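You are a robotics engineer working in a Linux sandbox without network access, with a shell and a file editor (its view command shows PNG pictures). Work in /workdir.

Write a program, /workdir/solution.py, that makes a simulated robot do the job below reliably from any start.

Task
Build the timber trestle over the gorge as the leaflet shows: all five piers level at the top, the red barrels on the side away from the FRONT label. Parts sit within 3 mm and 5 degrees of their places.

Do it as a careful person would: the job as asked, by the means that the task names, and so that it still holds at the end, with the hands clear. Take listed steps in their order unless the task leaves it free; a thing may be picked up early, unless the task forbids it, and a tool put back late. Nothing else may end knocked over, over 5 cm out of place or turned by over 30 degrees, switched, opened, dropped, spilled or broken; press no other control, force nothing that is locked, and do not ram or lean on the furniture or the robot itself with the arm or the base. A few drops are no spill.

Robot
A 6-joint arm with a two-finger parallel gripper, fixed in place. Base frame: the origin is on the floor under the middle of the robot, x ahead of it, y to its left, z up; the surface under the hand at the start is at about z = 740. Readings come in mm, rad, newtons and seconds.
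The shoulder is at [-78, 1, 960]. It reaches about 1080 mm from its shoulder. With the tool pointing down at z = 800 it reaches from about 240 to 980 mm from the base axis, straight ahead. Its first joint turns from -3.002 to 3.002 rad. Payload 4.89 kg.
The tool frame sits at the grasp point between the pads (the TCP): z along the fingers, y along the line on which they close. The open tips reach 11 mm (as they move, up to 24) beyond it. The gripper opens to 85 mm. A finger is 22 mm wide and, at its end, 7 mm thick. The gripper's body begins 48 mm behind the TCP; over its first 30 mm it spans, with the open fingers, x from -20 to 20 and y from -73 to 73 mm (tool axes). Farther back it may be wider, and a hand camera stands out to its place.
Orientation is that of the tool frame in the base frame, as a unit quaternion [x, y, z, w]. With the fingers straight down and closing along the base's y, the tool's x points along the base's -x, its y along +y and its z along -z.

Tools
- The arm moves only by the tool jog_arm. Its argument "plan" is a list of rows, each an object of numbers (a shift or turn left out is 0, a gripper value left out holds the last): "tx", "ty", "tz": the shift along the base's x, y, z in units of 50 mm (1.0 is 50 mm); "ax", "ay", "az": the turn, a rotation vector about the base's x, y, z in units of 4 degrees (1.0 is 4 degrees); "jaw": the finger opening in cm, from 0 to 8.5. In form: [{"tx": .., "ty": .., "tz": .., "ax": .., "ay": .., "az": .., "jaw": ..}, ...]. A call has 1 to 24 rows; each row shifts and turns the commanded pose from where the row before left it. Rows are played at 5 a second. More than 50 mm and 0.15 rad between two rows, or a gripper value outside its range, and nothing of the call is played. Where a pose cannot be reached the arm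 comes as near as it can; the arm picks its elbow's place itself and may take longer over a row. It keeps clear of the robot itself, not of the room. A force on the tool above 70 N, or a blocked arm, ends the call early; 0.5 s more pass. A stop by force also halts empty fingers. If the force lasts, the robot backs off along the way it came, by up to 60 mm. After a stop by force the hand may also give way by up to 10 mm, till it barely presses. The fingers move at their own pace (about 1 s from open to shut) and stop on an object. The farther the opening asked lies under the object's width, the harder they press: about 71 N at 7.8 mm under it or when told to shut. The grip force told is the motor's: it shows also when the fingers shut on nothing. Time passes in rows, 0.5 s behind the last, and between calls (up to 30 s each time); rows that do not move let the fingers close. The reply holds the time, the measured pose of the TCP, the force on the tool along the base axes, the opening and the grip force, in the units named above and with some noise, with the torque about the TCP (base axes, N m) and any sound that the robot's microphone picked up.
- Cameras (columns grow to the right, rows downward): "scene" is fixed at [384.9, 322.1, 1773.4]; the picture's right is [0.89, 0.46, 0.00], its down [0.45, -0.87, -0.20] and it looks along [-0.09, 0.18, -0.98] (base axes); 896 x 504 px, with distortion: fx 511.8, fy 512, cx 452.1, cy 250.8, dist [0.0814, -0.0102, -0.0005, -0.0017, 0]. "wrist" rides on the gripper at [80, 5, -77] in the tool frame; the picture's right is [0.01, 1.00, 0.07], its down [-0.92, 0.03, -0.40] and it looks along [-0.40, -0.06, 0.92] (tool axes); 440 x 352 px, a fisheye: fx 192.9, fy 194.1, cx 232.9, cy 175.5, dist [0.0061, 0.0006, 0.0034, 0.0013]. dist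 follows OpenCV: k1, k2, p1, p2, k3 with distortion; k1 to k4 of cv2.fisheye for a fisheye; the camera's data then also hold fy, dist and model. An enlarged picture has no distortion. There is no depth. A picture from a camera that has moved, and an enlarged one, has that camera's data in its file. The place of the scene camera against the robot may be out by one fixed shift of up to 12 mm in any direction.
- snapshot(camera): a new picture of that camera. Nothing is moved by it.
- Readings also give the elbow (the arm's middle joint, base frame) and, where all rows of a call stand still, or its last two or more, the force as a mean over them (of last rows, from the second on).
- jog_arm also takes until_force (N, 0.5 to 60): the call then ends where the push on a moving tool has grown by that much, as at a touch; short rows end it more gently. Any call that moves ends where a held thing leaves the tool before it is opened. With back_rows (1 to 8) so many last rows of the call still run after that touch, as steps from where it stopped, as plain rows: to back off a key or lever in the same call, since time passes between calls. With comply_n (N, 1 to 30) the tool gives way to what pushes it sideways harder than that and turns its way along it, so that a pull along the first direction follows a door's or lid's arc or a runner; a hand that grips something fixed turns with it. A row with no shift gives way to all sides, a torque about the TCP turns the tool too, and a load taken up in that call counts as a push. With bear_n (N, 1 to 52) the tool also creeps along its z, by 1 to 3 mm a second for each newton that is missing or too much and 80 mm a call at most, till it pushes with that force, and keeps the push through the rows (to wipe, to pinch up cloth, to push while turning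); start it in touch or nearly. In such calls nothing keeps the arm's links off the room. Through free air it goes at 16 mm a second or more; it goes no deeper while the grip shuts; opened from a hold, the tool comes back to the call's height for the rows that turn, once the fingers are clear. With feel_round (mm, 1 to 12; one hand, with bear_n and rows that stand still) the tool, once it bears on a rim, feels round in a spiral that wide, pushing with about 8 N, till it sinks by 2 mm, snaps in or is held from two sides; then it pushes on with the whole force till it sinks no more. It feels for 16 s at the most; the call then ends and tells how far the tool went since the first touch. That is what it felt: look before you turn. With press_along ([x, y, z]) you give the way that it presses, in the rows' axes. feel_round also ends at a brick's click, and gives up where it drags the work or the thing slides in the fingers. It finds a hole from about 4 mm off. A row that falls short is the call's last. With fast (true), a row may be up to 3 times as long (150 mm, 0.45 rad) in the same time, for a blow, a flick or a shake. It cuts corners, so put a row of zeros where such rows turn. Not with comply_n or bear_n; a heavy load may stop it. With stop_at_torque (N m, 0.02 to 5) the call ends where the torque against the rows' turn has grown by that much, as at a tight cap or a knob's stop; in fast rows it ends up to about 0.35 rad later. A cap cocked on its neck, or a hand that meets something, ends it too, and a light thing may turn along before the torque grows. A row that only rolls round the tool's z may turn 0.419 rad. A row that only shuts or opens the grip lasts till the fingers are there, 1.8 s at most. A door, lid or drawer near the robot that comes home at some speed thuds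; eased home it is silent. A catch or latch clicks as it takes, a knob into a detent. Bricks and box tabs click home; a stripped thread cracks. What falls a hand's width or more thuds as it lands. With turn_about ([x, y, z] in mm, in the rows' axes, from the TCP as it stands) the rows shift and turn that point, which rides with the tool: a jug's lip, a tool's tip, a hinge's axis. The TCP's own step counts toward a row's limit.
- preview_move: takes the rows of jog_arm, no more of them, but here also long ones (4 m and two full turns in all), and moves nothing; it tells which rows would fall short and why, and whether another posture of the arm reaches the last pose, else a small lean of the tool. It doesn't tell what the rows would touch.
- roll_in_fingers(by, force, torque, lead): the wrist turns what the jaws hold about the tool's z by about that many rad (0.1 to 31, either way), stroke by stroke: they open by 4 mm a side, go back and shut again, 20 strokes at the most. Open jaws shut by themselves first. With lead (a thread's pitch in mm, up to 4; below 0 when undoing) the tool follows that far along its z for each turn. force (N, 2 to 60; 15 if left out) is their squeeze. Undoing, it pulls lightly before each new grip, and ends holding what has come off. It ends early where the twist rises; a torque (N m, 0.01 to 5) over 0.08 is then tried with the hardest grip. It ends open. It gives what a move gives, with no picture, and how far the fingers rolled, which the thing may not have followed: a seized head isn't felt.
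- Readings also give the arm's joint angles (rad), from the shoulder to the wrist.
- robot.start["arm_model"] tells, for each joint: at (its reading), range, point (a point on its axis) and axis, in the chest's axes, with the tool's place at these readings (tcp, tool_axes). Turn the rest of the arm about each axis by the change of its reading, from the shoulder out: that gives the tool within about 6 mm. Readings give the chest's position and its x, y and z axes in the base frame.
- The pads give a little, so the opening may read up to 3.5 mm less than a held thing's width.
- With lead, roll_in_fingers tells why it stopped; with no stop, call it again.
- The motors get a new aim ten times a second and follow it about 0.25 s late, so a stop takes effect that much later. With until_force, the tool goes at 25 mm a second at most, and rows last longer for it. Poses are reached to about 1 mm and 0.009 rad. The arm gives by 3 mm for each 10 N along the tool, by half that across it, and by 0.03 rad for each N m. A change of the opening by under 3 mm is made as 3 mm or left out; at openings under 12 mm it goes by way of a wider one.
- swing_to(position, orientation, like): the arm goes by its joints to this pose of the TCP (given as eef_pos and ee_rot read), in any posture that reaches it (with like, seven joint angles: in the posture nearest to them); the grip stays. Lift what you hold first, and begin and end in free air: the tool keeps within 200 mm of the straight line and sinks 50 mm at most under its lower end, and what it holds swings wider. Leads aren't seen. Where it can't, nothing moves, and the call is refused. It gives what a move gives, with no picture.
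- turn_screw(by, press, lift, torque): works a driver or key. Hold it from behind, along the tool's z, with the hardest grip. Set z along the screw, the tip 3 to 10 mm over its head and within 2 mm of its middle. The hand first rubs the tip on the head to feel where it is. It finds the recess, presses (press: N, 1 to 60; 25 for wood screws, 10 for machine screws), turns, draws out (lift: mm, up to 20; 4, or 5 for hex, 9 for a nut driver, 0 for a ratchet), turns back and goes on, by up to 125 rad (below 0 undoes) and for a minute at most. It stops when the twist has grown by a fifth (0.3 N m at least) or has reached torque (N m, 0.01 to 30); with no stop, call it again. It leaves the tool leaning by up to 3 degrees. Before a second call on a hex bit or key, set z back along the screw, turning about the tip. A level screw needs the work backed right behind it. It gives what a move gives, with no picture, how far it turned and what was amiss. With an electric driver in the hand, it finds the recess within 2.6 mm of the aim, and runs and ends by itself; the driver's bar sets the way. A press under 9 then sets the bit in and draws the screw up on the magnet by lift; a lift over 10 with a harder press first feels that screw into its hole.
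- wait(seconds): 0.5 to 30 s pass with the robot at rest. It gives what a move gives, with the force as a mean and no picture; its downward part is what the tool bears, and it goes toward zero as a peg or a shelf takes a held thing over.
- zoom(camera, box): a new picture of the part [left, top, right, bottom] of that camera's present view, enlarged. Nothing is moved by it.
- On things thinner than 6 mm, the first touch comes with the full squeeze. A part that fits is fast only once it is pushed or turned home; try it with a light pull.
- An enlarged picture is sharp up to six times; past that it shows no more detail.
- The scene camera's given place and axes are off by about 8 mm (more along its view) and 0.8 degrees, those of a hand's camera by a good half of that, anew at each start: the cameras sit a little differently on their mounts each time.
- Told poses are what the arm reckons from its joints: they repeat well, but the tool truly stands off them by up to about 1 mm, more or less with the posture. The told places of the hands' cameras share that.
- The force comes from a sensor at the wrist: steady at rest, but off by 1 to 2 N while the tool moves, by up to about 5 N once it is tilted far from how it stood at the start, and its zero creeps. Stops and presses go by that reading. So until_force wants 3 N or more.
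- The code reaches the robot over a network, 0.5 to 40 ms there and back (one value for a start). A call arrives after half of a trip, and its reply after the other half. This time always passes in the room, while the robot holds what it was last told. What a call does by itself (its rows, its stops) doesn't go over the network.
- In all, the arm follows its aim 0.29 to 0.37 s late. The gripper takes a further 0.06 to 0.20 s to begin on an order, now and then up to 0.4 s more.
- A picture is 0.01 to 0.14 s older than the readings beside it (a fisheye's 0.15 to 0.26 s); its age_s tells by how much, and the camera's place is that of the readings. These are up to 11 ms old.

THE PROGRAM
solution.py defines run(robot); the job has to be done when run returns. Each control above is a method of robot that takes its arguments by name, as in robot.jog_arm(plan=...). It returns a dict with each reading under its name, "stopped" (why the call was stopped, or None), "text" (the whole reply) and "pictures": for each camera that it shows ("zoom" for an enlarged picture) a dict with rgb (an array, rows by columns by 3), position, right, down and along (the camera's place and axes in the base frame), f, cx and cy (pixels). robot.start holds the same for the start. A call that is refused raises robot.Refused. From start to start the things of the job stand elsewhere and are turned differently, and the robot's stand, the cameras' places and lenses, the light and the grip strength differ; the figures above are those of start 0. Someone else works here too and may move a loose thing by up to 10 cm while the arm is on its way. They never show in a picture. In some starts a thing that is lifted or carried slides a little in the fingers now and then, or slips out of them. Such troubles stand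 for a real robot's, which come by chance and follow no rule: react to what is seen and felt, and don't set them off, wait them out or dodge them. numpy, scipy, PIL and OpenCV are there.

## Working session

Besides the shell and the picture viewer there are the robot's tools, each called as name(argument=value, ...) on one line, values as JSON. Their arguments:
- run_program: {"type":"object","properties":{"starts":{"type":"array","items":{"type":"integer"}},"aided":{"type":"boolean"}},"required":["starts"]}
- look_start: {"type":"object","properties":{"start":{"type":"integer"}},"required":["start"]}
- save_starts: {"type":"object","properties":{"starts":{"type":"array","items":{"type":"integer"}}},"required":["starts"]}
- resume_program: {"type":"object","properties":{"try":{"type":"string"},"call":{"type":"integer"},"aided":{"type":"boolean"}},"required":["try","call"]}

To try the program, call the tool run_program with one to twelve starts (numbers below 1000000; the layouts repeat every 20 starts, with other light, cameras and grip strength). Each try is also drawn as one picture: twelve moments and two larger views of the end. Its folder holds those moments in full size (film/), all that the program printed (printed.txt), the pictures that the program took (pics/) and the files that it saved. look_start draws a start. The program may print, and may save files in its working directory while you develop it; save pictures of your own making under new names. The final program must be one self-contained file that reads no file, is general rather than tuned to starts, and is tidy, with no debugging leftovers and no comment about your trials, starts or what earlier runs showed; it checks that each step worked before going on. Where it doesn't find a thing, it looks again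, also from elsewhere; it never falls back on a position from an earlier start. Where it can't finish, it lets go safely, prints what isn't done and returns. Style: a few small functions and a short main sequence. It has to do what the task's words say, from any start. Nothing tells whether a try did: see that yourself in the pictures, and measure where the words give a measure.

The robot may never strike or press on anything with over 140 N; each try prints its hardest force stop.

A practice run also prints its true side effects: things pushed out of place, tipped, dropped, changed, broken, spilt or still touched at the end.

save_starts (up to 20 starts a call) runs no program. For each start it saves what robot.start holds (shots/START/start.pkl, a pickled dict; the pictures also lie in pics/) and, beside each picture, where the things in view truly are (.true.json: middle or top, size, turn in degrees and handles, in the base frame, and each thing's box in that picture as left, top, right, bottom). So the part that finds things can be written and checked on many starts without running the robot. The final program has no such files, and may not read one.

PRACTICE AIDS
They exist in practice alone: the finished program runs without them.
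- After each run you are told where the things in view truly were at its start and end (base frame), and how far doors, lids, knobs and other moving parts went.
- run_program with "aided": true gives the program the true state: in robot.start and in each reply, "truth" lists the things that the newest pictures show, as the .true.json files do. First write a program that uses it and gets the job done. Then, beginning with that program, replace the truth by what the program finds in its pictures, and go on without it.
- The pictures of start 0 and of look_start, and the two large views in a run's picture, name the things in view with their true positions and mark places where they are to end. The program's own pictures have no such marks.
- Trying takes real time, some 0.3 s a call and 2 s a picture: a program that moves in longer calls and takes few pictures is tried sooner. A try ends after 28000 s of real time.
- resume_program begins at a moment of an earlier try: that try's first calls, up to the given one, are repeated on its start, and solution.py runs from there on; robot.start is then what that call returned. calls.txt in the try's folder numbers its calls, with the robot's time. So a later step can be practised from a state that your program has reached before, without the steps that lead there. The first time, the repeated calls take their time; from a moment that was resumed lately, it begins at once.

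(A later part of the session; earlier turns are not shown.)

```bash
cd /workdir && cat src/7_work.py src/8_main.py
```

```text
# ---------------------------------------------------------------- handling

IN_PLACE = (2.2, 3.5)    # mm, degrees
LANE_Y = -135


def crossing(room, opening, start, goal, load):
    """Poses above start and goal, as low as may be, with a free way between them."""
    for height in np.arange(0, 420, 10) + min(start[2, 3], goal[2, 3]):
        ends = [within_reach(shift(z=max(height - pose[2, 3], 0)) @ pose) for pose in (start, goal)]
        if all(room.hand_gap(pose, opening, 12, load) > 12 for pose in path(*ends, step=20.)):
            break
    return ends


def travel(arm, room, goal, load=NO_LOAD):
    """Goes up, across and down to the goal. A load goes along the front of the gorge, not over what is built."""
    kit, poses, stages = room.site.kit, [arm.aim], [goal]
    (x0, y0, z0), (x1, y1, z1) = apply(inv(kit), [arm.aim[:3, 3], goal[:3, 3]])
    if len(load) and abs(x1 - x0) > 45:
        stages = [shift(*kit[:3, :3] @ (0, min(LANE_Y - y, 0), min(z0 - z, 0))) @ pose
                  for pose, y, z in ((arm.aim, y0, z0), (goal, y1, z1))] + stages
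    for stage in stages:
        poses += crossing(room, arm.opening, poses[-1], stage, load)
    if len(load): dev_drop(arm, room.site, poses)  #DEV
    arm.go(*poses, goal, step=25. if len(load) else 35.)


def go_beside(arm, room, tool, aside, up, load=NO_LOAD):
    """Goes to a free place above a tool pose and along its closing line, counted towards the front."""
    side = np.sign((apply(room.site.kit, (0, -300, 0)) - tool[:3, 3]) @ tool[:3, 1] + .01)
    pose = within_reach(shift(z=up) @ tool @ shift(y=aside * side))
    travel(arm, room, within_reach(shift(z=max(15 - room.hand_gap(pose, arm.opening, 12, load), 0)) @ pose), load)


def track_place(arm, site, place):
    """Measures what a place lies on: the gorge around it or, for a barrel, the pier's platform."""
    if place in site.carriers:
        below, offset = site.carriers[place]
        base, reach, spread = site.built[below], 22, (1, 1, .3, .2, .7, .3)
    else:
        base, reach, spread = site.gorge, place.kind.solid.radius + 60, (2, 2, .5, .01, .01, .5)
    near = norm((base.points - place.middle) * (1, 1, base is not site.gorge), axis=1) < reach
    views = arm.look(base.points[near], span=1., margin=.03)
    seen = site.measure(base, views, spread, base.pose)
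    note('gorge', views, site, base.pose, seen, 'n%d score %.2f off %s %.2f' % (len(views), seen.score, (apply(seen.pose @ inv(base.pose), place.middle) - place.middle).round(1), yaw_of(seen.pose @ inv(base.pose))))  #DEV
    if seen.score < seen.kind.least:
        raise Trouble(f'the {base.kind.name} is not where it was')
    if base is site.gorge:
        site.follow_gorge(seen.pose)
    else:
        place.pose = seen.pose @ offset


def inspect(arm, site, part, tool):
    """Measures a part from two places above a tool pose; a long one from two above each end."""
    room, views, tool = Room(site), [], upright(tool)
    along = apply(inv(tool), part.points)[:, 0]
    near, far = tool @ shift(max(along.max() - 100, 0)), tool @ shift(along.min() - 30)
    for end, aside, up in ((far, -45, 60), (far, 50, 70), (near, 55, 75), (near, -40, 55))[2 * (np.ptp(along) < 250):]:
        go_beside(arm, room, end, aside, up)
        views += arm.look(part.points[abs(apply(inv(end), part.points)[:, 0] - 60) < 150])
    seen = site.among_mimics(part, site.measure(part, views, (3, 3, 2, 2, 2, 3)), views, (1.5, 1, .6, .4, .3, .3))
    seen = site.at_rest(part, seen, views)
    note('inspect', views, site, part.pose, seen, 'n%d score %.2f moved %s' % (len(views), seen.score, seen.miss(part).round(1)))  #DEV
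    if seen.score < part.kind.least + .06 or seen.colour_share(views, site.bodies(part)) < .35:
        site.loose.remove(part)
        raise Trouble('it is not where it was')
    part.pose, part.kind.tint = seen.pose, np.median(seen.tints(views, site.bodies(part)), 0)


def tell_sides(arm, site, part):
    """Looks at a part from all around to tell which way up it lies."""
    room, views, middle = Room(site), [], apply(inv(site.kit), part.middle)
    arm.jaws(0)
    for x, y, lean in ((-100, 80, 0), (45, -10, 0), (100, 80, 0), (20, 130, -25)):
        go_beside(arm, room, station(site.kit, *middle + (x, y, 0), 90, lean), 0, 50)
        views += arm.look(part.points[norm(part.points - part.middle, axis=1) < 80], span=.6)
    before = part.pose  #DEV
    part.pose = site.right_way_up(part, views).pose
    note('sides', views, site, before, part, '-> %.0f' % tilt_of(part.pose))  #DEV


def size_up(arm, site, part, place):
    """Looks at a part closely, and gives the plan for it."""
    room = Room(site, part)
    if part.kind.flips and (site.surveys > 1 or tilt_of(part.pose) > 30) and (part.miss(place) > IN_PLACE).any():
        tell_sides(arm, site, part)
    for _ in range(3):
        move = plan(room, part, place)
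        if not move.grasp:
            inspect(arm, site, part, station(site.kit, *apply(inv(site.kit), part.middle), 90, 0))
            if (move := plan(room, part, place)).grasp is None:
                raise Trouble('the hand cannot get at it')
        part.pose, tool = move.start.pose, move.start.pose @ move.grasp.pose
        print('  plan: width %.1f cost %.1f at %s lean %.0f -> %.0f, to place %s' % (move.grasp.width, move.grasp.cost, apply(move.grasp.pose, (0, 0, tip_reach(move.grasp.width))).round(), tilt_of(tool @ DOWN), tilt_of(move.seat.pose @ move.grasp.pose @ DOWN), move.seat.miss(place).round()))  #DEV
        arm.jaws(move.grasp.width + jaw_room(room, tool, move.grasp))
        inspect(arm, site, part, tool)
        if (part.miss(move.start) < (2.5, 4)).all():
            return move
    raise Trouble('it could not be measured')


def pick_up(arm, site, part, grasp):
    tool = part.pose @ grasp.pose
    travel(arm, Room(site), tool @ shift(z=-34))
    arm.home_in(tool @ shift(z=-28))
    site.failures.append(tool)
    if arm.move(tool, step=5., until_force=12) and norm((arm.tool - tool)[:3, 3]) > 2.5:
        raise Trouble('the fingers met something')
    arm.jaws(grasp.width - 6.5)
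    print('  width %.1f of %.1f, force %.0f' % (arm.opening, grasp.width, arm.reading['finger_force']))  #DEV
    if not arm.holds(grasp.width):
        raise Trouble('the fingers did not shut on it')
    off = inv(site.failures.pop()) @ arm.tool
    grasp.pose = grasp.pose @ shift(off[0, 3], 0, off[2, 3]) @ turn(y=turn_of(off)[1])


def slid_part(site, part, tool, opening, views):
    """The best match of a held part among the ways it can slide between the pads, the shorter the likelier."""
    tips = tool @ shift(z=tip_reach(opening) - 7)

    def best(bases, slides, spread, blurs):
        matches = [site.match(part, views, spread, blurs, tool, tips @ shift(x, 0, z) @ turn(y=angle) @ inv(tips) @ base.pose)
                   for base, (x, z, angle) in product(bases, slides)]
        return max(matches, key=lambda match: match.score - .02 * np.log1p(match.miss(part).sum() / 2))

    rough = best([part], grid((-6, 0, 6), (-4, 0, 4, 8), (-16, -8, 0, 8, 16)), (3, .2, 2, .2, 4, .2), (2, 1.2, .7, .4))
    return best([part, rough], grid((-1.5, 0, 1.5), (-1.5, 0, 1.5), (-1, 0, 1)), (1.5, .4, 1.5, .5, 1, .4), (.8, .5, .3, .3))


def measure_grasp(arm, site, part, grasp):
    """Sees how the part sits in the fingers."""
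    part.pose = arm.tool @ inv(grasp.pose)
    views = arm.look(part.points, span=.5, margin=.07)
    t = time.process_time()  #DEV
    seen = slid_part(site, part, arm.tool, arm.opening, views)
    note('held', views, site, arm.tool @ inv(grasp.pose), seen, 'n%d %.0fs score %.2f slid %s %s' % (len(views), time.process_time() - t, seen.score, (inv(arm.tool) @ seen.pose - inv(grasp.pose))[:3, 3].round(1), turn_of(inv(arm.tool) @ seen.pose @ grasp.pose).round(1)))  #DEV
    part.pose, grasp.pose = seen.pose, inv(seen.pose) @ arm.tool


def let_go(arm, room, grasp):
    """Takes the pressure off, opens, and rises."""
    arm.go(arm.tool)
    arm.jaws(grasp.width + max(jaw_room(room, arm.tool, grasp), 5))
    arm.go(arm.aim @ shift(z=-30), step=10.)


def withdraw(arm, site):
    """Lowers what is still held until it rests on something, opens a little and backs out."""
    if arm.reading['finger_force'] > 10 and arm.opening > 4:
        arm.move(shift(z=site.kit[2, 3] + 12 - arm.aim[2, 3]) @ arm.aim, step=5., until_force=6)
    arm.jaws(arm.opening + 8)
    arm.move(within_reach(arm.aim @ shift(z=-30)), step=10.)


def set_down(arm, site, part, grasp, seat):
    """Carries the held part to a seat, lowers it until it sits there, and lets go."""
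    room, depth, in_bridge = Room(site, part), part.kind.depth, seat in site.places
    for nudge, aside in ((0, 27), (0, 38), (1.8, 32), (-1.8, 27)):
        arm.go(shift(z=30) @ arm.aim, step=10.)
        load = apply(inv(grasp.pose), part.kind.solid.points)
        go_beside(arm, room, seat.pose @ grasp.pose, aside, depth + 16, load)
        if grasp.square:
            measure_grasp(arm, site, part, grasp)
        if in_bridge:
            track_place(arm, site, seat)
        tool = shift(*nudge * np.cross((seat.pose @ grasp.pose)[:3, 1], Z)) @ seat.pose @ grasp.pose
        travel(arm, room, shift(z=depth + 16) @ tool, apply(inv(grasp.pose), part.kind.solid.points))
        arm.home_in(*(shift(z=depth + height) @ tool for height in (12, 8, 4)))
        part.pose = arm.tool @ inv(grasp.pose); print('  hover: off', abs(part.points - seat.points)[:, :2].max(0).round(1), end='')  #DEV
        stop = arm.move(shift(z=-3) @ tool, step=2., until_force=9)
        print('  down: off', (arm.tool - tool)[:3, 3].round(1), turn_of(arm.tool @ inv(tool)).round(1), arm.reading['force'], str(stop)[15:30])  #DEV
        if not arm.holds(grasp.width):
            raise Trouble('it slipped out of the fingers')
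        if arm.tool[2, 3] < tool[2, 3] + 1.8 or not in_bridge:
            part.pose = seat.pose
            return let_go(arm, room, grasp)
    raise Trouble('it does not go into its seat')


def put_aside(arm, site, part, grasp, origin):
    """Puts the held part down on a free spot, or else where it came from."""
    room = Room(site, part)
    stops = (stop for stop in room.stops(part.kind) if tilt_of(stop.pose @ grasp.pose @ DOWN) < 66
             and jaw_room(room, stop.pose @ grasp.pose, grasp))
    set_down(arm, site, part, grasp, next(stops, origin))


def bring(arm, site, part, grasp, seat):
    """Moves a part to a seat. One that is down in it already, but askew, is only pushed straight."""
    origin = replace(part)
    pick_up(arm, site, part, grasp)
    if (part.miss(seat) < (8, 8)).all() and abs(part.middle - seat.middle)[2] < 1.5:
        arm.move(seat.pose @ grasp.pose, step=1., until_force=9)
        part.pose = arm.tool @ inv(grasp.pose)
        return let_go(arm, Room(site, part), grasp)
    try:
        set_down(arm, site, part, grasp, seat)
    except Trouble:
        print('  !! at %s' % (apply(inv(site.kit), arm.tool[:3, 3]).round()), arm.opening, arm.reading['finger_force'], arm.reading.get('sound'))  #DEV
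        if arm.holds(grasp.width):
            put_aside(arm, site, part, grasp, origin)
        raise
    finally:
        site.left_at = apply(arm.tool @ inv(grasp.pose), part.kind.solid.middle)


def advance(arm, site, part, place):
    """Brings a part to a place or a step nearer, and sees where it is then."""
    move = size_up(arm, site, part, place)
    if (part.miss(move.seat) > IN_PLACE).any():
        bring(arm, site, part, move.grasp, move.seat)
        part.pose = part.turned(-move.roll).pose
        inspect(arm, site, part, move.seat.pose @ move.grasp.pose)
    if move.seat is place and place not in site.carriers:
        track_place(arm, site, place)
    print('  miss', part.miss(place).round(1))  #DEV
    if (part.miss(place) < IN_PLACE).all():
        site.loose.remove(part)
        site.built[place] = part


def part_for(site, place):
    """The loose part for a place: one that lies free, if possible on the gorge already, and is easy to take."""
    def rank(part):
        room, away = Room(site, part), (abs(apply(inv(site.gorge.pose), part.middle)[:2]) > (200, 65)).any()
        return room.covers(part), away, easiest(room, part, place, square=True).effort, part.miss(place)[0]

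    parts = [part for part in site.loose if part.kind is place.kind]
    if not parts:
        raise Trouble('it was not found')
    return min(parts, key=rank)


def fill(arm, site, place):
    """Advances a part for this place, after putting aside what is in the way."""
    part = part_for(site, place)
    if other := part.miss(place)[0] > 8 and hindrance(site, part):
        print('  hindered by', other.kind.name)  #DEV
        site.loosen(other)
        advance(arm, site, other, replace(next(own for own in site.places if own.kind is other.kind)))
    advance(arm, site, part, place)


# ---------------------------------------------------------------- taking stock

def tumbles(kind):
    """Poses on z = 0 that tip a part in all clearly different ways."""
    corners, kept = kind.solid.corners - kind.solid.middle, []
    for rest in (*kind.rests, *(turn(*tip) for tip in sorted(grid(*[range(-180, 180, 6)] * 2), key=norm))):
        heights = np.array([apply(rest @ twin, corners)[:, 2] for twin in kind.twins])
        if not kept or abs(heights[:, None] - kept).max(2).min() > min(18, kind.solid.radius / 2):
            kept.append(heights[0])
            yield kind.lying(rest)


def tumbled_parts(site, kind, stations, spot):
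    """Parts of this kind that might lie in any way on top of other things near a spot in the kit's frame."""
    def best(parts, slack, count):
        gaps = ((part, room.gaps(part.points, 1)) for part in by_score(parts))
        return islice((part for part, gap in gaps
                       if gap.min() < slack and np.median(gap) > -slack and part.colour_share(views) > .35), count)

    room, views, reach = Room(site), sum(stations, []), 140 + kind.solid.radius
    edges = EdgeMap(stations, site.kit, spot[:2] - reach, np.minimum(spot[:2] + reach, (np.inf, 130)), 2.5,
                    lambda view: view.unexplained(site.bodies()) * kind.near_colour(view))
    rests = [shift(z=level) @ rest for rest, level in product(tumbles(kind), range(0, 115, 16))]
    found = [Part(kind, pose, score) for rest in rests if apply(rest, kind.solid.corners)[:, 2].max() < 170
             for score, pose in edges.search(kind.solid, rest, (0, 360), 3)]
    rough = [site.match(part, views, (5, 5, 8, 12, 12, 6), (4, 3, 2, 1.2)) for part in best(found, 14, 30)]
    LOG.append((found, rough))  #DEV
    return list(best([site.match(part, views) for part in best(rough, 8, 8)], 4, 3))


def look_closer(arm, site, spot):
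    """Pictures from four stations around a spot in the kit's frame."""
    stations, area = [], spot * (1, 1, 0) + grid(range(-160, 161, 20), range(-160, 161, 20), (0, 60))
    for x, y, lean in ((-80, -10, 0), (-70, 130, -15), (80, 120, -15), (70, 0, 0)):
        arm.go(station(site.kit, spot[0] + x, min(spot[1] + y, 90), 260, 90, lean))
        stations.append(arm.look(apply(site.kit, area), span=.7, margin=.05))
    return stations


def refind_gorge(arm, site, views):
    seen = site.measure(site.gorge, views, (4, 4, .3, .01, .01, 1))
    print('  gorge in survey %.2f' % seen.score, seen.miss(site.gorge).round(1))  #DEV
    if seen.score < .3:
        pose, _, score = measure_gorge(arm, site.gorge.pose)
        seen = Part(seen.kind, pose, score)
    if seen.score < .3:
        raise Trouble('the gorge was not found')
    site.follow_gorge(seen.pose)


def take_stock(arm, site):
    """Looks over the whole table for the gorge and all parts."""
    arm.move(within_reach(shift(z=max(site.kit[2, 3] + 250 - arm.aim[2, 3], 0)) @ arm.aim))
    stations = survey(arm, site.kit, site.surveys)
    site.surveys += 1
    note('survey', sum(stations, []), site, None, None, '', sizes=[len(s) for s in stations])  #DEV
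    refind_gorge(arm, site, sum(stations, []))
    site.check_built(sum(stations, []))
    likely, close = site.recall(sum(stations, [])), []
    if site.missing() and site.left_at is not None:
        spot = apply(inv(site.kit), site.left_at)
        close = look_closer(arm, site, spot)
        note('close', sum(close, []), site, None, None, str(spot.round()), sizes=[len(s) for s in close], spot=spot)  #DEV
    for kind in sorted(site.missing(), key=lambda kind: -len(kind.solid.edges)):
        tumbled = tumbled_parts(site, kind, close, spot) if close else []
        site.accept([part for part in likely if part.kind is kind] + site.lying_parts(kind, stations) + tumbled,
                    sum(stations + close, []))
    print('missing', [k.name for k in site.missing()], [(p.kind.name, apply(inv(site.kit), p.middle).round().tolist(), round(tilt_of(p.pose)), round(float(p.score), 2)) for p in site.loose if p not in likely])  #DEV


# ---------------------------------------------------------------- the job

TRIES_PER_PLACE = 12


def attempt(step, arm, site, *more):
    """Whether a step worked out. If not, the hand gets clear."""
    try:
        step(arm, site, *more)
        return True
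    except Trouble as trouble:
        print(f'Trouble: {trouble}')
        TROUBLES.append('%s: %s @%d' % (more[0].kind.name if more else 'stock', str(trouble)[:45], arm.calls))  #DEV
        withdraw(arm, site)
        return False


def build(arm, site):
    """Fills the places in the leaflet's order. Takes stock first, after any trouble and at the end."""
    tries, all_known = Counter(), False
    while all_known or any(attempt(take_stock, arm, site) for _ in range(3)):
        empty = site.empty()
        if not empty:
            return
        tries[empty[0]] += 1
        if tries[empty[0]] > OPT.get('tries', 99): raise Trouble('gave up')  #DEV
        if tries[empty[0]] > TRIES_PER_PLACE:
            raise Trouble(f'the {empty[0].kind.name} could not be placed')
        print(f'Next: the {empty[0].kind.name}')
        print('  call', arm.calls, 't %.0f' % (time.time() - T0)); STEP[:] = [site.places.index(empty[0])]  #DEV
        all_known = attempt(fill, arm, site, empty[0]) and bool(site.empty())
    raise Trouble('the table could not be looked over')


def run(robot):
    arm, site = Arm(robot), None
    dev_start(robot)  #DEV
    try:
        site = Site(*find_kit(arm))
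        build(arm, site)
        print('The trestle is built.')
    except Trouble as trouble:
        undone = [place.kind.name for place in site.empty()] if site else ['all parts']
        print(f'Stopped, as {trouble}. Not placed: {", ".join(undone) or "nothing"}.')
    arm.move(within_reach(shift(z=150) @ arm.aim))
    print(' ' * 2500, 'BUILT', len(site.built), TROUBLES, 't %.0f' % (time.time() - T0))  #DEV
```

```bash
cd /workdir && cat src/0_dev.py src/1_shapes.py src/2_vision.py
```

```text
import time, pickle  #DEV
T0, NOTES = time.time(), []  #DEV
def pack(views): return [dict(rgb=v.rgb, f=v.f, centre=v.centre, told=v.told, tool=v.screens[0][1], opening=v.opening) for v in views]  #DEV
def note(tag, views, site, before, seen, text, **more):  #DEV
    NOTES.append(tag); n = len(NOTES); print('  [%d] %s %s' % (n, tag, text))  #DEV
    state = dict(kit=site.kit, scale=site.scale, gorge=site.gorge.pose, loose=[(p.kind.name, p.pose) for p in site.loose], built=[(site.places.index(k), p.pose) for k, p in site.built.items()])  #DEV
    pickle.dump(dict(tag=tag, views=pack(views), trim=views[0].trim if views else None, state=state, kind=seen and seen.kind.name, before=before, seen=seen and seen.pose, **more), open('n%03d.pkl' % n, 'wb'))  #DEV
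OPT = dict(only=[1,2,7,8], drop=[(7,),(8,)], tries=7)  #DEV
TROUBLES, DROPS, RNG, STEP = [], set(), [], []  #DEV
def dev_start(robot):  #DEV
    RNG.append(np.random.default_rng(int(robot.start['pictures']['wrist']['rgb'].sum()) // 20000 + OPT.get('seed', 0)))  #DEV
    for group in OPT.get('drop', ()): DROPS.add(int(RNG[0].choice(group)))  #DEV
def dev_drop(arm, site, poses):  #DEV
    if STEP[0] in DROPS:  #DEV
        DROPS.remove(STEP[0]); way = [(k, p) for k in range(1, len(poses)) for p in path(poses[k - 1], poses[k], step=10., swing=99)[1:]]  #DEV
        k, p = way[int(RNG[0].uniform(*OPT.get('when', (.1, 1))) * len(way))]  #DEV
        arm.go(*poses[:k], p, step=25.); arm.jaws(85); arm.jaws(0)  #DEV
        raise Trouble('practice drop')  #DEV
"""Builds the timber trestle over the gorge.

Every part is found by fitting its shape to the edges in hand-camera pictures. It is measured
again in the fingers, set down under a force limit and checked in its place.
Lengths are in mm; poses are 4x4 matrices. The kit's frame lies on the board under the middle of
the gorge, with x along the bridge and y away from the FRONT label.
"""
from collections import Counter
from copy import copy
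from dataclasses import dataclass, replace
from functools import cached_property, lru_cache
from itertools import islice, product

import cv2
import numpy as np
from numpy.linalg import inv, norm
from scipy.optimize import linprog
from scipy.spatial import ConvexHull
from scipy.spatial.transform import Rotation


# ---------------------------------------------------------------- poses

def shift(x=0., y=0., z=0.):
    pose = np.eye(4)
    pose[:3, 3] = x, y, z
    return pose


def turn(x=0., y=0., z=0.):
    """The turn by a rotation vector in degrees."""
    pose = np.eye(4)
    pose[:3, :3] = cv2.Rodrigues(np.radians([x, y, z]))[0]
    return pose


def turn_of(pose):
    return Rotation.from_matrix(pose[:3, :3]).as_rotvec(degrees=True)


def yaw_of(pose):
    return np.degrees(np.arctan2(pose[1, 0] - pose[0, 1], pose[0, 0] + pose[1, 1]))


def tilt_of(pose):
    return np.degrees(np.arctan2(norm(pose[:2, 2]), pose[2, 2]))


def apply(pose, points):
    return np.asarray(points) @ pose[:3, :3].T + pose[:3, 3]


def unit(vectors):
    return vectors / np.maximum(norm(vectors, axis=-1, keepdims=True), 1e-9)


def grid(*axes):
    return np.stack(np.meshgrid(*axes, indexing='ij'), -1).reshape(-1, len(axes)).astype(float)


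X, Y, Z = np.eye(3)
DOWN = turn(y=180)
LOG = []  #DEV


# ---------------------------------------------------------------- shapes

class Solid:
    """A union of convex pieces with points along its edges; `plain` pieces only fill space."""

    def __init__(self, pieces, plain=(), scale=1., step=2.):
        self.pieces = [scale * piece for piece in (*pieces, *plain)]
        self.hulls = [ConvexHull(piece) for piece in self.pieces]
        self.shown, self.step = self.hulls[:len(pieces)], step
        planes = [np.unique(hull.equations.round(4), axis=0) for hull in self.hulls]
        self.planes = np.vstack(planes).astype(np.float32)
        self.faces = [slice(end - len(own), end) for own, end in zip(planes, np.cumsum([len(own) for own in planes]))]
        points = np.vstack(self.pieces)
        self.corners = points[ConvexHull(points).vertices]
        self.middle = (points.min(0) + points.max(0)) / 2
        self.radius = norm(points - self.middle, axis=1).max()

    def heights(self, points):
        return self.planes[:, :3] @ points.T.astype(np.float32) + self.planes[:, 3:]

    def contains(self, points):
        heights = self.heights(points)
        return np.any([heights[faces].max(0) < 0 for faces in self.faces], 0)

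    def hides(self, points, eye):
        """Which points have some of the solid between them and the eye."""
        near, far = self.heights(points) + .05, self.heights(eye[None]) + .05
        cut = near / np.where(near == far, 1e-6, near - far)
        enter, leave = cut * (near >= far), 1 + (cut - 1) * (near < far)
        return np.any([enter[faces].max(0, initial=0) < leave[faces].min(0, initial=1) for faces in self.faces], 0)

    @cached_property
    def edges(self):
        """Rows of a point, its edge's direction and the normals of the two faces beside it."""
        rows = []
        for hull in self.shown:
            for (face, k), other in np.ndenumerate(hull.neighbors):
                left, right = hull.equations[[face, other], :3]
                if face < other and left @ right < .9999:
                    a, b = hull.points[np.delete(hull.simplices[face], k)]
                    count = round(norm(b - a) / self.step)
                    rows += [(a + (b - a) * (i + .5) / count, unit(b - a), left, right) for i in range(count)]
        rows = np.array(rows)
        at, _, left, right = rows.transpose(1, 0, 2)
        covered = np.c_[self.contains(at + .1 * left - .02 * right), self.contains(at + .1 * right - .02 * left)]
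        nook = (covered.sum(1) == 1) & self.contains(at + np.where(covered[:, :1], .4 * left + right, left + .4 * right))
        rows[:, 2:][covered] *= -1
        return rows[nook | ~covered.any(1)]

    @cached_property
    def merit(self):
        """How much each edge point counts: more where few run its way, as at the ends of a beam."""
        way = abs(self.edges[:, 1]).argmax(1)
        return np.bincount(way)[way] ** -.6

    @cached_property
    def skin(self):
        """Rows of a point and its normal, spread over the faces."""
        corners = np.vstack([hull.points[hull.simplices] for hull in self.shown])
        normals = np.vstack([hull.equations[:, :3] for hull in self.shown])
        area = norm(np.cross(corners[:, 1] - corners[:, 0], corners[:, 2] - corners[:, 0]), axis=1)
        random = np.random.default_rng(0)
        pick = random.choice(len(area), max(500, int(area.sum() / 30)), p=area / area.sum())
        at = np.einsum('ij,ijk->ik', random.dirichlet(np.ones(3), len(pick)), corners[pick])
        return np.stack([at, normals[pick]], 1)[~self.contains(at + .1 * normals[pick])]

    @cached_property
    def points(self):
        return np.vstack([self.corners, self.edges[:, 0], self.skin[:, 0]])


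def box(x, y, z):
    """A box from three ranges; a single number is half of a centred range."""
    return grid(*[(-side, side) if np.isscalar(side) else side for side in (x, y, z)])


def prism(xs, outline):
    return np.array([(x, y, z) for x in xs for y, z in outline], float)


def lathe(profile, sides):
    angles = np.arange(sides) * 2 * np.pi / sides
    return np.array([(r * np.cos(a), r * np.sin(a), z) for a in angles for r, z in profile])


def frame(x, width, length, profile):
    """Four mitred walls; the profile lists (inset, height)."""
    sides = [[(x + s * (width - d), e * (length - d), z) for d, z in profile for e in (-1, 1)] for s in (-1, 1)]
    ends = [[(x + e * (width - d), s * (length - d), z) for d, z in profile for e in (-1, 1)] for s in (-1, 1)]
    return list(np.array(sides + ends))


def lugs(xs, z):
    """The three blocks that make the stringers' two notches."""
    return [prism(xs, [(a, z), (b, z), (a, z + 1.7), (b, z + 1.7), (a + 1.6, z + 4.6), (b - 1.6, z + 4.6)])
            for a, b in ((-27.1, -21.4), (-10.6, 10.6), (21.4, 27.1))]


# The kit at its nominal size. A pier's rank runs from 0 (shortest) to 4 (tallest).
SOCKET_X = (-112, 112, -56, 56, 0)
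HOLDER_X = (305, -365, -305, 245, -245)
KEY_X, BANK_Z, CAP_Z, PIN_Y = 168, 66, 98, 47
BOARD = box(400, (-214.5, 95.5), (-9, 0))


def pier_height(rank):
    return 40 + 12 * rank


def pier_shape(rank):
    top, spread, platform = pier_height(rank), 1.68 * rank, rank in (2, 3)
    pieces = [box(4, (-36, 56 if platform else 36), (top - 6.7, top)), box(4.55, 41.7 + spread, (0, 10))]
    for side in (-1, 1):
        for high, low in ((27, 34.7 + spread), (11, 11)):
            post = [(side * y + d, z) for y, z in ((high, top - 6.7), (low, 10)) for d in (-3.2, 3.2)]
            pieces.append(prism((-3.2, 3.2), post))
        ends = np.array([(-side * 30, top - 9.9), (side * (36.6 + spread), 13.7)])
        across = unit(ends[1] - ends[0])[::-1] * (1.8, -1.8)
        pieces.append(prism((side * 3.2, side * 4.4), [*(ends + across), *(ends - across)]))
    if platform:
        pieces += [box(10, (35, 59), (top, top + 3)), lathe([(2.2, 3), (2.2, 8.5), (1.2, 9.7)], 10) + (0, PIN_Y, top)]
    return pieces + lugs((-4, 4), top), []


def abutment_shape():
    wall = np.vstack([box((-13, -6), 29, (31.6, 45.5)), box((-13, -8), 29, (48.5,))])
    return [box(13, 29, (0, 31.6)), wall] + lugs((-1, 11), 32), [box(12.5, 28.5, (31, 32))]


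def stringer_shape():
    return [np.vstack([box(173 - inset, 5 - inset, (z,)) for inset, z in ((0, 12), (0, 1.2), (.54, .54), (1.2, 0))])], []


def deck_shape():
    ties = [box((x - 2.5, x + 2.5), 28.5, (5, 9.3)) for x in np.linspace(-84, 84, 19)]
    guards = [box(86.5, (side * 24.5, side * 28.5), (9.3, 12.8)) for side in (-1, 1)]
    rails = [box(86.4, (side * 15.9, side * 17.9), (9.3, 13.3)) for side in (-1, 1)]
    return ties + guards + rails + [box(78, 10.5, (0, 5))], [box(84, 26, (5.4, 5.7))]


def barrel_shape():
    hole = lathe([(2.6, 0), (2.6, .5)], 10)
    return [lathe([(6.4, .15), (7.15, 4), (7.15, 15), (6.4, 19)], 20), hole], []


def gorge_shape():
    pieces, ground = [box(200, 57.8, (0, 11))], [(-153, BANK_Z), (153, BANK_Z)]
    for rank, x in enumerate(SOCKET_X):
        floor = CAP_Z - pier_height(rank)
        profile = [(0, floor), (0, floor + 9), (1.9, floor + 9), (3.3, floor + 7.5), (3.3, floor)]
        pieces += frame(x, 8, 45.2 + 1.68 * rank, profile)
        ground += [(x - 9, floor + 2), (x + 9, floor + 2)]
    for side in (-1, 1):
        key = np.vstack([box(4, 14, (0, 5)), box(2.8, 12.8, (6.3,))]) + (side * KEY_X, 0, BANK_Z)
        pieces += [key, box((side * 153.3, side * 198.7), 56.5, (11, BANK_Z + .2))]
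    ground.sort()
    slopes = [np.vstack([box((x,), 56.5, (0, z)) for x, z in pair]) for pair in zip(ground, ground[1:])]
    return pieces, slopes


def holders_shape():
    profile = [(0, 0), (0, 8), (3, 8), (3, 0)]
    return [wall for rank, x in enumerate(HOLDER_X) for wall in frame(x, 9, 46.3 + 1.68 * rank, profile)], []


def tip_reach(opening):
    """How far the finger tips lie beyond the TCP."""
    return np.sqrt(57 ** 2 - (opening / 2 - 6) ** 2) - 32.8


@lru_cache(None)
def hand_solid(opening):
    """The gripper and its cameras in the tool frame, for a whole number of mm between the pads."""
    y, z = opening / 2, tip_reach(opening)
    knuckle = box(19.5, (y + 1, y + 31), (z - 56, z - 39))
    finger = [box(11, (y, y + 7), (z - 39, z)), box(8, (y + 7, y + 15), (z - 39, z - 6)),
              np.vstack([knuckle, box(19.5, (6, 68), (-98, -82))])]
    body = [box(20, 38, (-95, -48)), lathe([(44, -85), (44, -150)], 8), lathe([(55, -150), (55, -260)], 8)]
    cameras = [np.vstack([box((66, 104), (-10, 20), (-108, -69)), box((35,), 8, (-135, -115))]),
               box((-72, -30), 20, (-128, -82))]
    return Solid(finger + [piece * (1, -1, 1) for piece in finger] + body + cameras, step=3.)


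@lru_cache(None)
def hand_screen(opening):
    """The pieces of the hand that stand in its own camera's view."""
    return Solid(hand_solid(opening).pieces[:7])


# ---------------------------------------------------------------- seeing

def sample(image, pixels):
    pixels = pixels.astype(np.float32)
    return cv2.remap(image, pixels[..., 0], pixels[..., 1], cv2.INTER_LINEAR, borderMode=cv2.BORDER_REPLICATE)


def edge_tensor(rgb):
    """Each pixel's gradient products xx, xy and yy."""
    image = cv2.GaussianBlur(np.sqrt(rgb.astype(np.float32) + 8), (0, 0), .6)
    gx, gy = cv2.Scharr(image, -1, 1, 0) / 32, cv2.Scharr(image, -1, 0, 1) / 32
    return cv2.GaussianBlur(np.stack([(gx * gx).sum(2), (gx * gy).sum(2), (gy * gy).sum(2)], -1), (0, 0), .7)


def edge_energy(tensor, tx, ty):
    """The squared strength of edges that run along the unit direction (tx, ty)."""
    along = tensor[..., 0] * tx * tx + 2 * tensor[..., 1] * tx * ty + tensor[..., 2] * ty * ty
    return np.maximum(tensor[..., 0] + tensor[..., 2] - 6 * along, 0)


class View:
    """An undistorted picture. `trim` is the camera's true pose in the frame of its told one."""

    def __init__(self, picture, trim=np.eye(4), screens=()):
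        self.rgb, self.f, self.trim, self.screens = picture['rgb'], picture['f'], trim, list(screens)
        self.centre = np.array([picture['cx'], picture['cy']]) - .5
        axes = np.transpose([picture['right'], picture['down'], picture['along']])
        self.told = shift(*picture['position']) @ turn(*turn_of(axes))
        self.tensor = edge_tensor(self.rgb)
        self.noise = .04 + 6 * np.percentile(self.tensor[..., 0] + self.tensor[..., 2], 30)
        self.tensor /= self.noise

    @property
    def pose(self):
        return self.told @ self.trim

    @property
    def eye(self):
        return self.pose[:3, 3]

    def unhidden(self, screens=()):
        """The mask of the pixels that show none of the (solid, pose) screens."""
        mask = np.ones(self.rgb.shape[:2], np.uint8)
        for solid, pose in (*self.screens, *screens):
            for piece in solid.pieces:
                outline = self.project(apply(pose, piece)).clip(-2e4, 2e4).round().astype(np.int32)
                cv2.fillConvexPoly(mask, cv2.convexHull(outline), 0)
        return mask

    def unexplained(self, bodies):
        """The mask of the pixels that show neither the hand nor an edge of the (solid, pose) bodies."""
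        mask = self.unhidden()
        for solid, pose in bodies:
            rows = solid.edges[self.outline(solid, pose, bodies)]
            strokes = self.project(apply(pose, rows[:, :1] + [[-2], [2]] * rows[:, 1:2]))
            cv2.polylines(mask, list(strokes.round().astype(np.int32)), False, 0)
        return mask

    @cached_property
    def tints(self):
        """Each pixel's log(red / green) and log(green / blue)."""
        return -np.diff(np.log(cv2.blur(self.rgb, (3, 3)) + np.float32(5)))

    def project(self, points):
        local = apply(inv(self.pose), points)
        return local[..., :2] / np.maximum(local[..., 2:], 1) * self.f + self.centre

    def frames(self, points):
        pixels = self.project(points)
        return ((pixels > 2) & (pixels < np.array(self.rgb.shape[1::-1]) - 3)).all(-1)

    def sees(self, points, screens=(), among=True):
        """Which points are in the picture and behind none of the (solid, pose) screens."""
        seen, eye = self.frames(points) & among, self.eye
        rays = unit(points - eye)
        for solid, pose in (*self.screens, *screens) if seen.any() else ():
            middle = apply(pose, solid.middle) - eye
            near = seen & (middle @ middle - (rays @ middle) ** 2 < solid.radius ** 2)
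            if near.any():
                seen[near] = ~solid.hides(apply(inv(pose), points[near]), apply(inv(pose), eye))
        return seen

    def outline(self, solid, pose, screens):
        """The numbers of the solid's edge points that should show in the picture."""
        at = apply(pose, solid.edges[:, 0])
        index = np.flatnonzero(self.frames(at))
        sight = unit(apply(inv(pose), self.eye) - solid.edges[index, 0])
        along, left, right = np.einsum('ijk,ik->ji', solid.edges[index, 1:], sight)
        sharp = (solid.edges[index, 2] * solid.edges[index, 3]).sum(1) < .75
        index = index[((left * right < 0) | (left > 0) & (right > 0) & sharp) & (abs(along) < .96)]
        index = index[::len(index) // 700 + 1]
        return index[self.sees(at[index], [(solid, pose), *screens])]

    def on_level(self, pixels, z):
        rays = np.c_[(pixels - self.centre) / self.f, np.ones(len(pixels))] @ self.pose[:3, :3].T
        return self.eye + rays * ((z - self.eye[2]) / rays[:, 2:])


def edges_near(view, at, along, normal, blur):
    """For each edge point: its tolerance, and the offsets along its normal and the strengths of the
    picture's edges near it."""
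    pixels = view.project(at)
    across, tangent = view.project(at + normal) - pixels, unit(view.project(at + .1 * along) - pixels)
    pixel = 1 / np.median(norm(across, axis=1))
    blur, step = np.maximum(blur, pixel), .7 * pixel
    reach = int(3.5 * blur.max() / step) + 1
    offsets = step * np.arange(-reach, reach + 1)
    tensor = sample(view.tensor, pixels[:, None] + offsets[:, None] * across[:, None])
    energy = edge_energy(tensor, tangent[:, :1], tangent[:, 1:])
    before, here, after = energy[:, :-2], energy[:, 1:-1], energy[:, 2:]
    strength = ((here > before) & (here >= after)) * here / (here + 1)
    offset = offsets[1:-1] + step * np.clip((before - after) / np.minimum(before - 2 * here + after, -1e-9), -1, 1) / 2
    best = np.argpartition(-strength * np.exp(-(offset / blur[:, None]) ** 2 / 8), 5, axis=1)[:, :5]
    return blur, np.take_along_axis(offset, best, 1), np.take_along_axis(strength, best, 1)


def fit(solid, pose, views, spread, blurs=(3, 2, 1.2, .7, .4), screens=(), axes=np.eye(4)):
    """Moves a solid onto the pictures' edges; gives its pose and the share of its edges found, each
    counted by how much the pose hangs on it.

    `spread` is how far it may be off: three shifts and three turns (degrees) along `axes`, and
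    optionally its size (per cent) and six more for the camera's trim, which is changed in place."""
    if not views:
        return pose, 0.
    spread, trim = np.array(spread, float), views[0].trim.copy()
    count, state = len(spread), np.zeros(13)
    pivot = shift(*apply(pose, solid.middle)) @ turn(*turn_of(axes))
    start, corners = inv(pivot) @ pose, np.inf
    for blur in blurs:
        if abs(apply(pose, solid.corners) - corners).max() > 1.5:
            outlines, corners = [view.outline(solid, pose, screens) for view in views], apply(pose, solid.corners)
        rows = []
        for view, index in zip(views, outlines):
            if len(index):
                at, along = apply(pose, solid.edges[index, 0]), unit(solid.edges[index, 1] @ pose[:3, :3].T)
                normal, lever, camera = unit(np.cross(at - view.eye, along)), at - apply(pose, solid.middle), view.pose[:3, :3]
                slopes = np.c_[normal @ pivot[:3, :3], np.radians(np.cross(lever, normal)) @ pivot[:3, :3],
                               (lever * normal).sum(1) / 100,
                               -normal @ camera, -np.radians(np.cross(at - view.eye, normal)) @ camera][:, :count]
                doubt = np.minimum(norm(slopes * spread, axis=1), blur)
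                rows.append((slopes, *edges_near(view, at, along, normal, doubt)))
        if sum(len(row[0]) for row in rows) < 12:
            return pose, 0.
        slopes, width, offset, strength = map(np.concatenate, zip(*rows))
        change = np.zeros(count)
        for _ in range(10):
            odds = strength * np.exp(-((offset - (slopes @ change)[:, None]) / width[:, None]) ** 2 / 2)
            weight = min(.3, 3 / len(slopes) ** .5) / width ** 2 / (odds.sum(1) + .3)
            change = np.linalg.solve(slopes.T * (weight * odds.sum(1)) @ slopes + np.diag(spread ** -2),
                                     slopes.T @ (weight * (odds * offset).sum(1)) - state[:count] / spread ** 2)
        state[:count] += change
        pose = pivot @ shift(*state[:3]) @ turn(*state[3:6]) @ np.diag([1 + state[6] / 100] * 3 + [1]) @ start
        views[0].trim[:] = trim @ shift(*state[7:10]) @ turn(*state[10:])
    variance = inv(slopes.T @ slopes + np.diag(spread ** -2))
    leverage, unseen = (slopes @ variance * slopes).sum(1), np.trace(variance[:3, :3]) / spread[:3].max() ** 2
    return pose, leverage @ odds.max(1) / (leverage.sum() + unseen)


class EdgeMap:
    """The edges in the pictures of some stations, by direction, laid out on the level planes of a frame."""

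    def __init__(self, stations, frame, low, high, cell, mask=View.unhidden):
        self.frame, self.cell, self.mask, self.layers = frame @ shift(*low), cell, mask, {}
        self.size = tuple((np.subtract(high, low) / cell).astype(int).tolist())
        self.stations = [(apply(inv(self.frame), views[0].eye), self.ground_edges(views)) for views in stations]

    def ground_edges(self, views):
        fine, angles = (2 * self.size[0], 2 * self.size[1]), np.arange(12) * np.pi / 12
        ground, square = np.zeros((12, *self.size[::-1]), np.float32), grid((4, 400), (4, 400))
        for view in views:
            spots = apply(inv(self.frame), view.on_level(square, self.frame[2, 3]))[:, :2] / self.cell * 2 + .5
            warp = cv2.getPerspectiveTransform(square.astype(np.float32), spots.astype(np.float32))
            tensor = edge_tensor(cv2.warpPerspective(view.rgb, warp, fine, borderMode=cv2.BORDER_REPLICATE)) / view.noise
            tensor *= cv2.erode(cv2.warpPerspective(self.mask(view), warp, fine), np.ones((5, 5)))[..., None]
            for edges, angle in zip(ground, angles):
                energy = edge_energy(tensor, float(np.cos(angle)), float(np.sin(angle)))
                strength = cv2.GaussianBlur(cv2.dilate(energy / (energy + 1), None), (0, 0), 1)
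                np.maximum(edges, cv2.resize(strength, self.size, interpolation=cv2.INTER_AREA), out=edges)
        return [edges - .5 * cv2.blur(edges, (11, 11)) for edges in ground]

    def layer(self, z, direction):
        if (z, direction) not in self.layers:
            warps = [np.c_[(1 - z / eye[2]) * np.eye(2), eye[:2] / self.cell * z / eye[2] + 120] for eye, _ in self.stations]
            layers = [cv2.warpAffine(ground[direction], warp, np.add(self.size, 240)) for warp, (_, ground) in zip(warps, self.stations)]
            self.layers[z, direction] = np.int16(300 * np.mean(layers, 0) + .5)
        return self.layers[z, direction]

    def search(self, solid, rest, yaws, count):
        """The best few (score, pose) of a solid that lies in the pose `rest`, turned within `yaws`."""
        at, along = apply(rest, solid.edges[:, 0]), solid.edges[:, 1] @ rest[:3, :3].T
        on_top = (abs(along[:, 2]) < .62) & ~solid.hides(solid.edges[:, 0], apply(inv(rest), (3, 2, 3000)))
        pick = np.searchsorted(np.cumsum(solid.merit * on_top), np.arange(.5, 90) / 90 * (solid.merit @ on_top))
        at, slant = at[pick], np.degrees(np.arctan2(along[pick, 1], along[pick, 0]))
        heights, (width, height) = (3 * (at[:, 2] / 3).round()).tolist(), self.size
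        best, best_yaw = np.zeros((height, width), np.int16), np.zeros((height, width), np.float32)
        for yaw in np.arange(*yaws, np.degrees(1.5 * self.cell / norm(at[:, :2], axis=1).max())):
            cells = ((apply(turn(z=yaw), at)[:, :2] / self.cell).round().astype(int) + 120).tolist()
            total = np.zeros_like(best)
            for (x, y), z, direction in zip(cells, heights, ((slant + yaw) / 15).round().astype(int) % 12):
                total += self.layer(z, direction)[y:y + height, x:x + width]
            best_yaw[total > best], best = yaw, np.maximum(best, total)
        peaks = np.argwhere((best == cv2.dilate(best, np.ones((9, 9)))) & (best > 0))
        return [(best[y, x] / 300 / len(at), self.frame @ shift(x * self.cell, y * self.cell) @ turn(z=best_yaw[y, x]) @ rest)
                for y, x in sorted(peaks, key=lambda peak: -best[tuple(peak)])[:count]]
```

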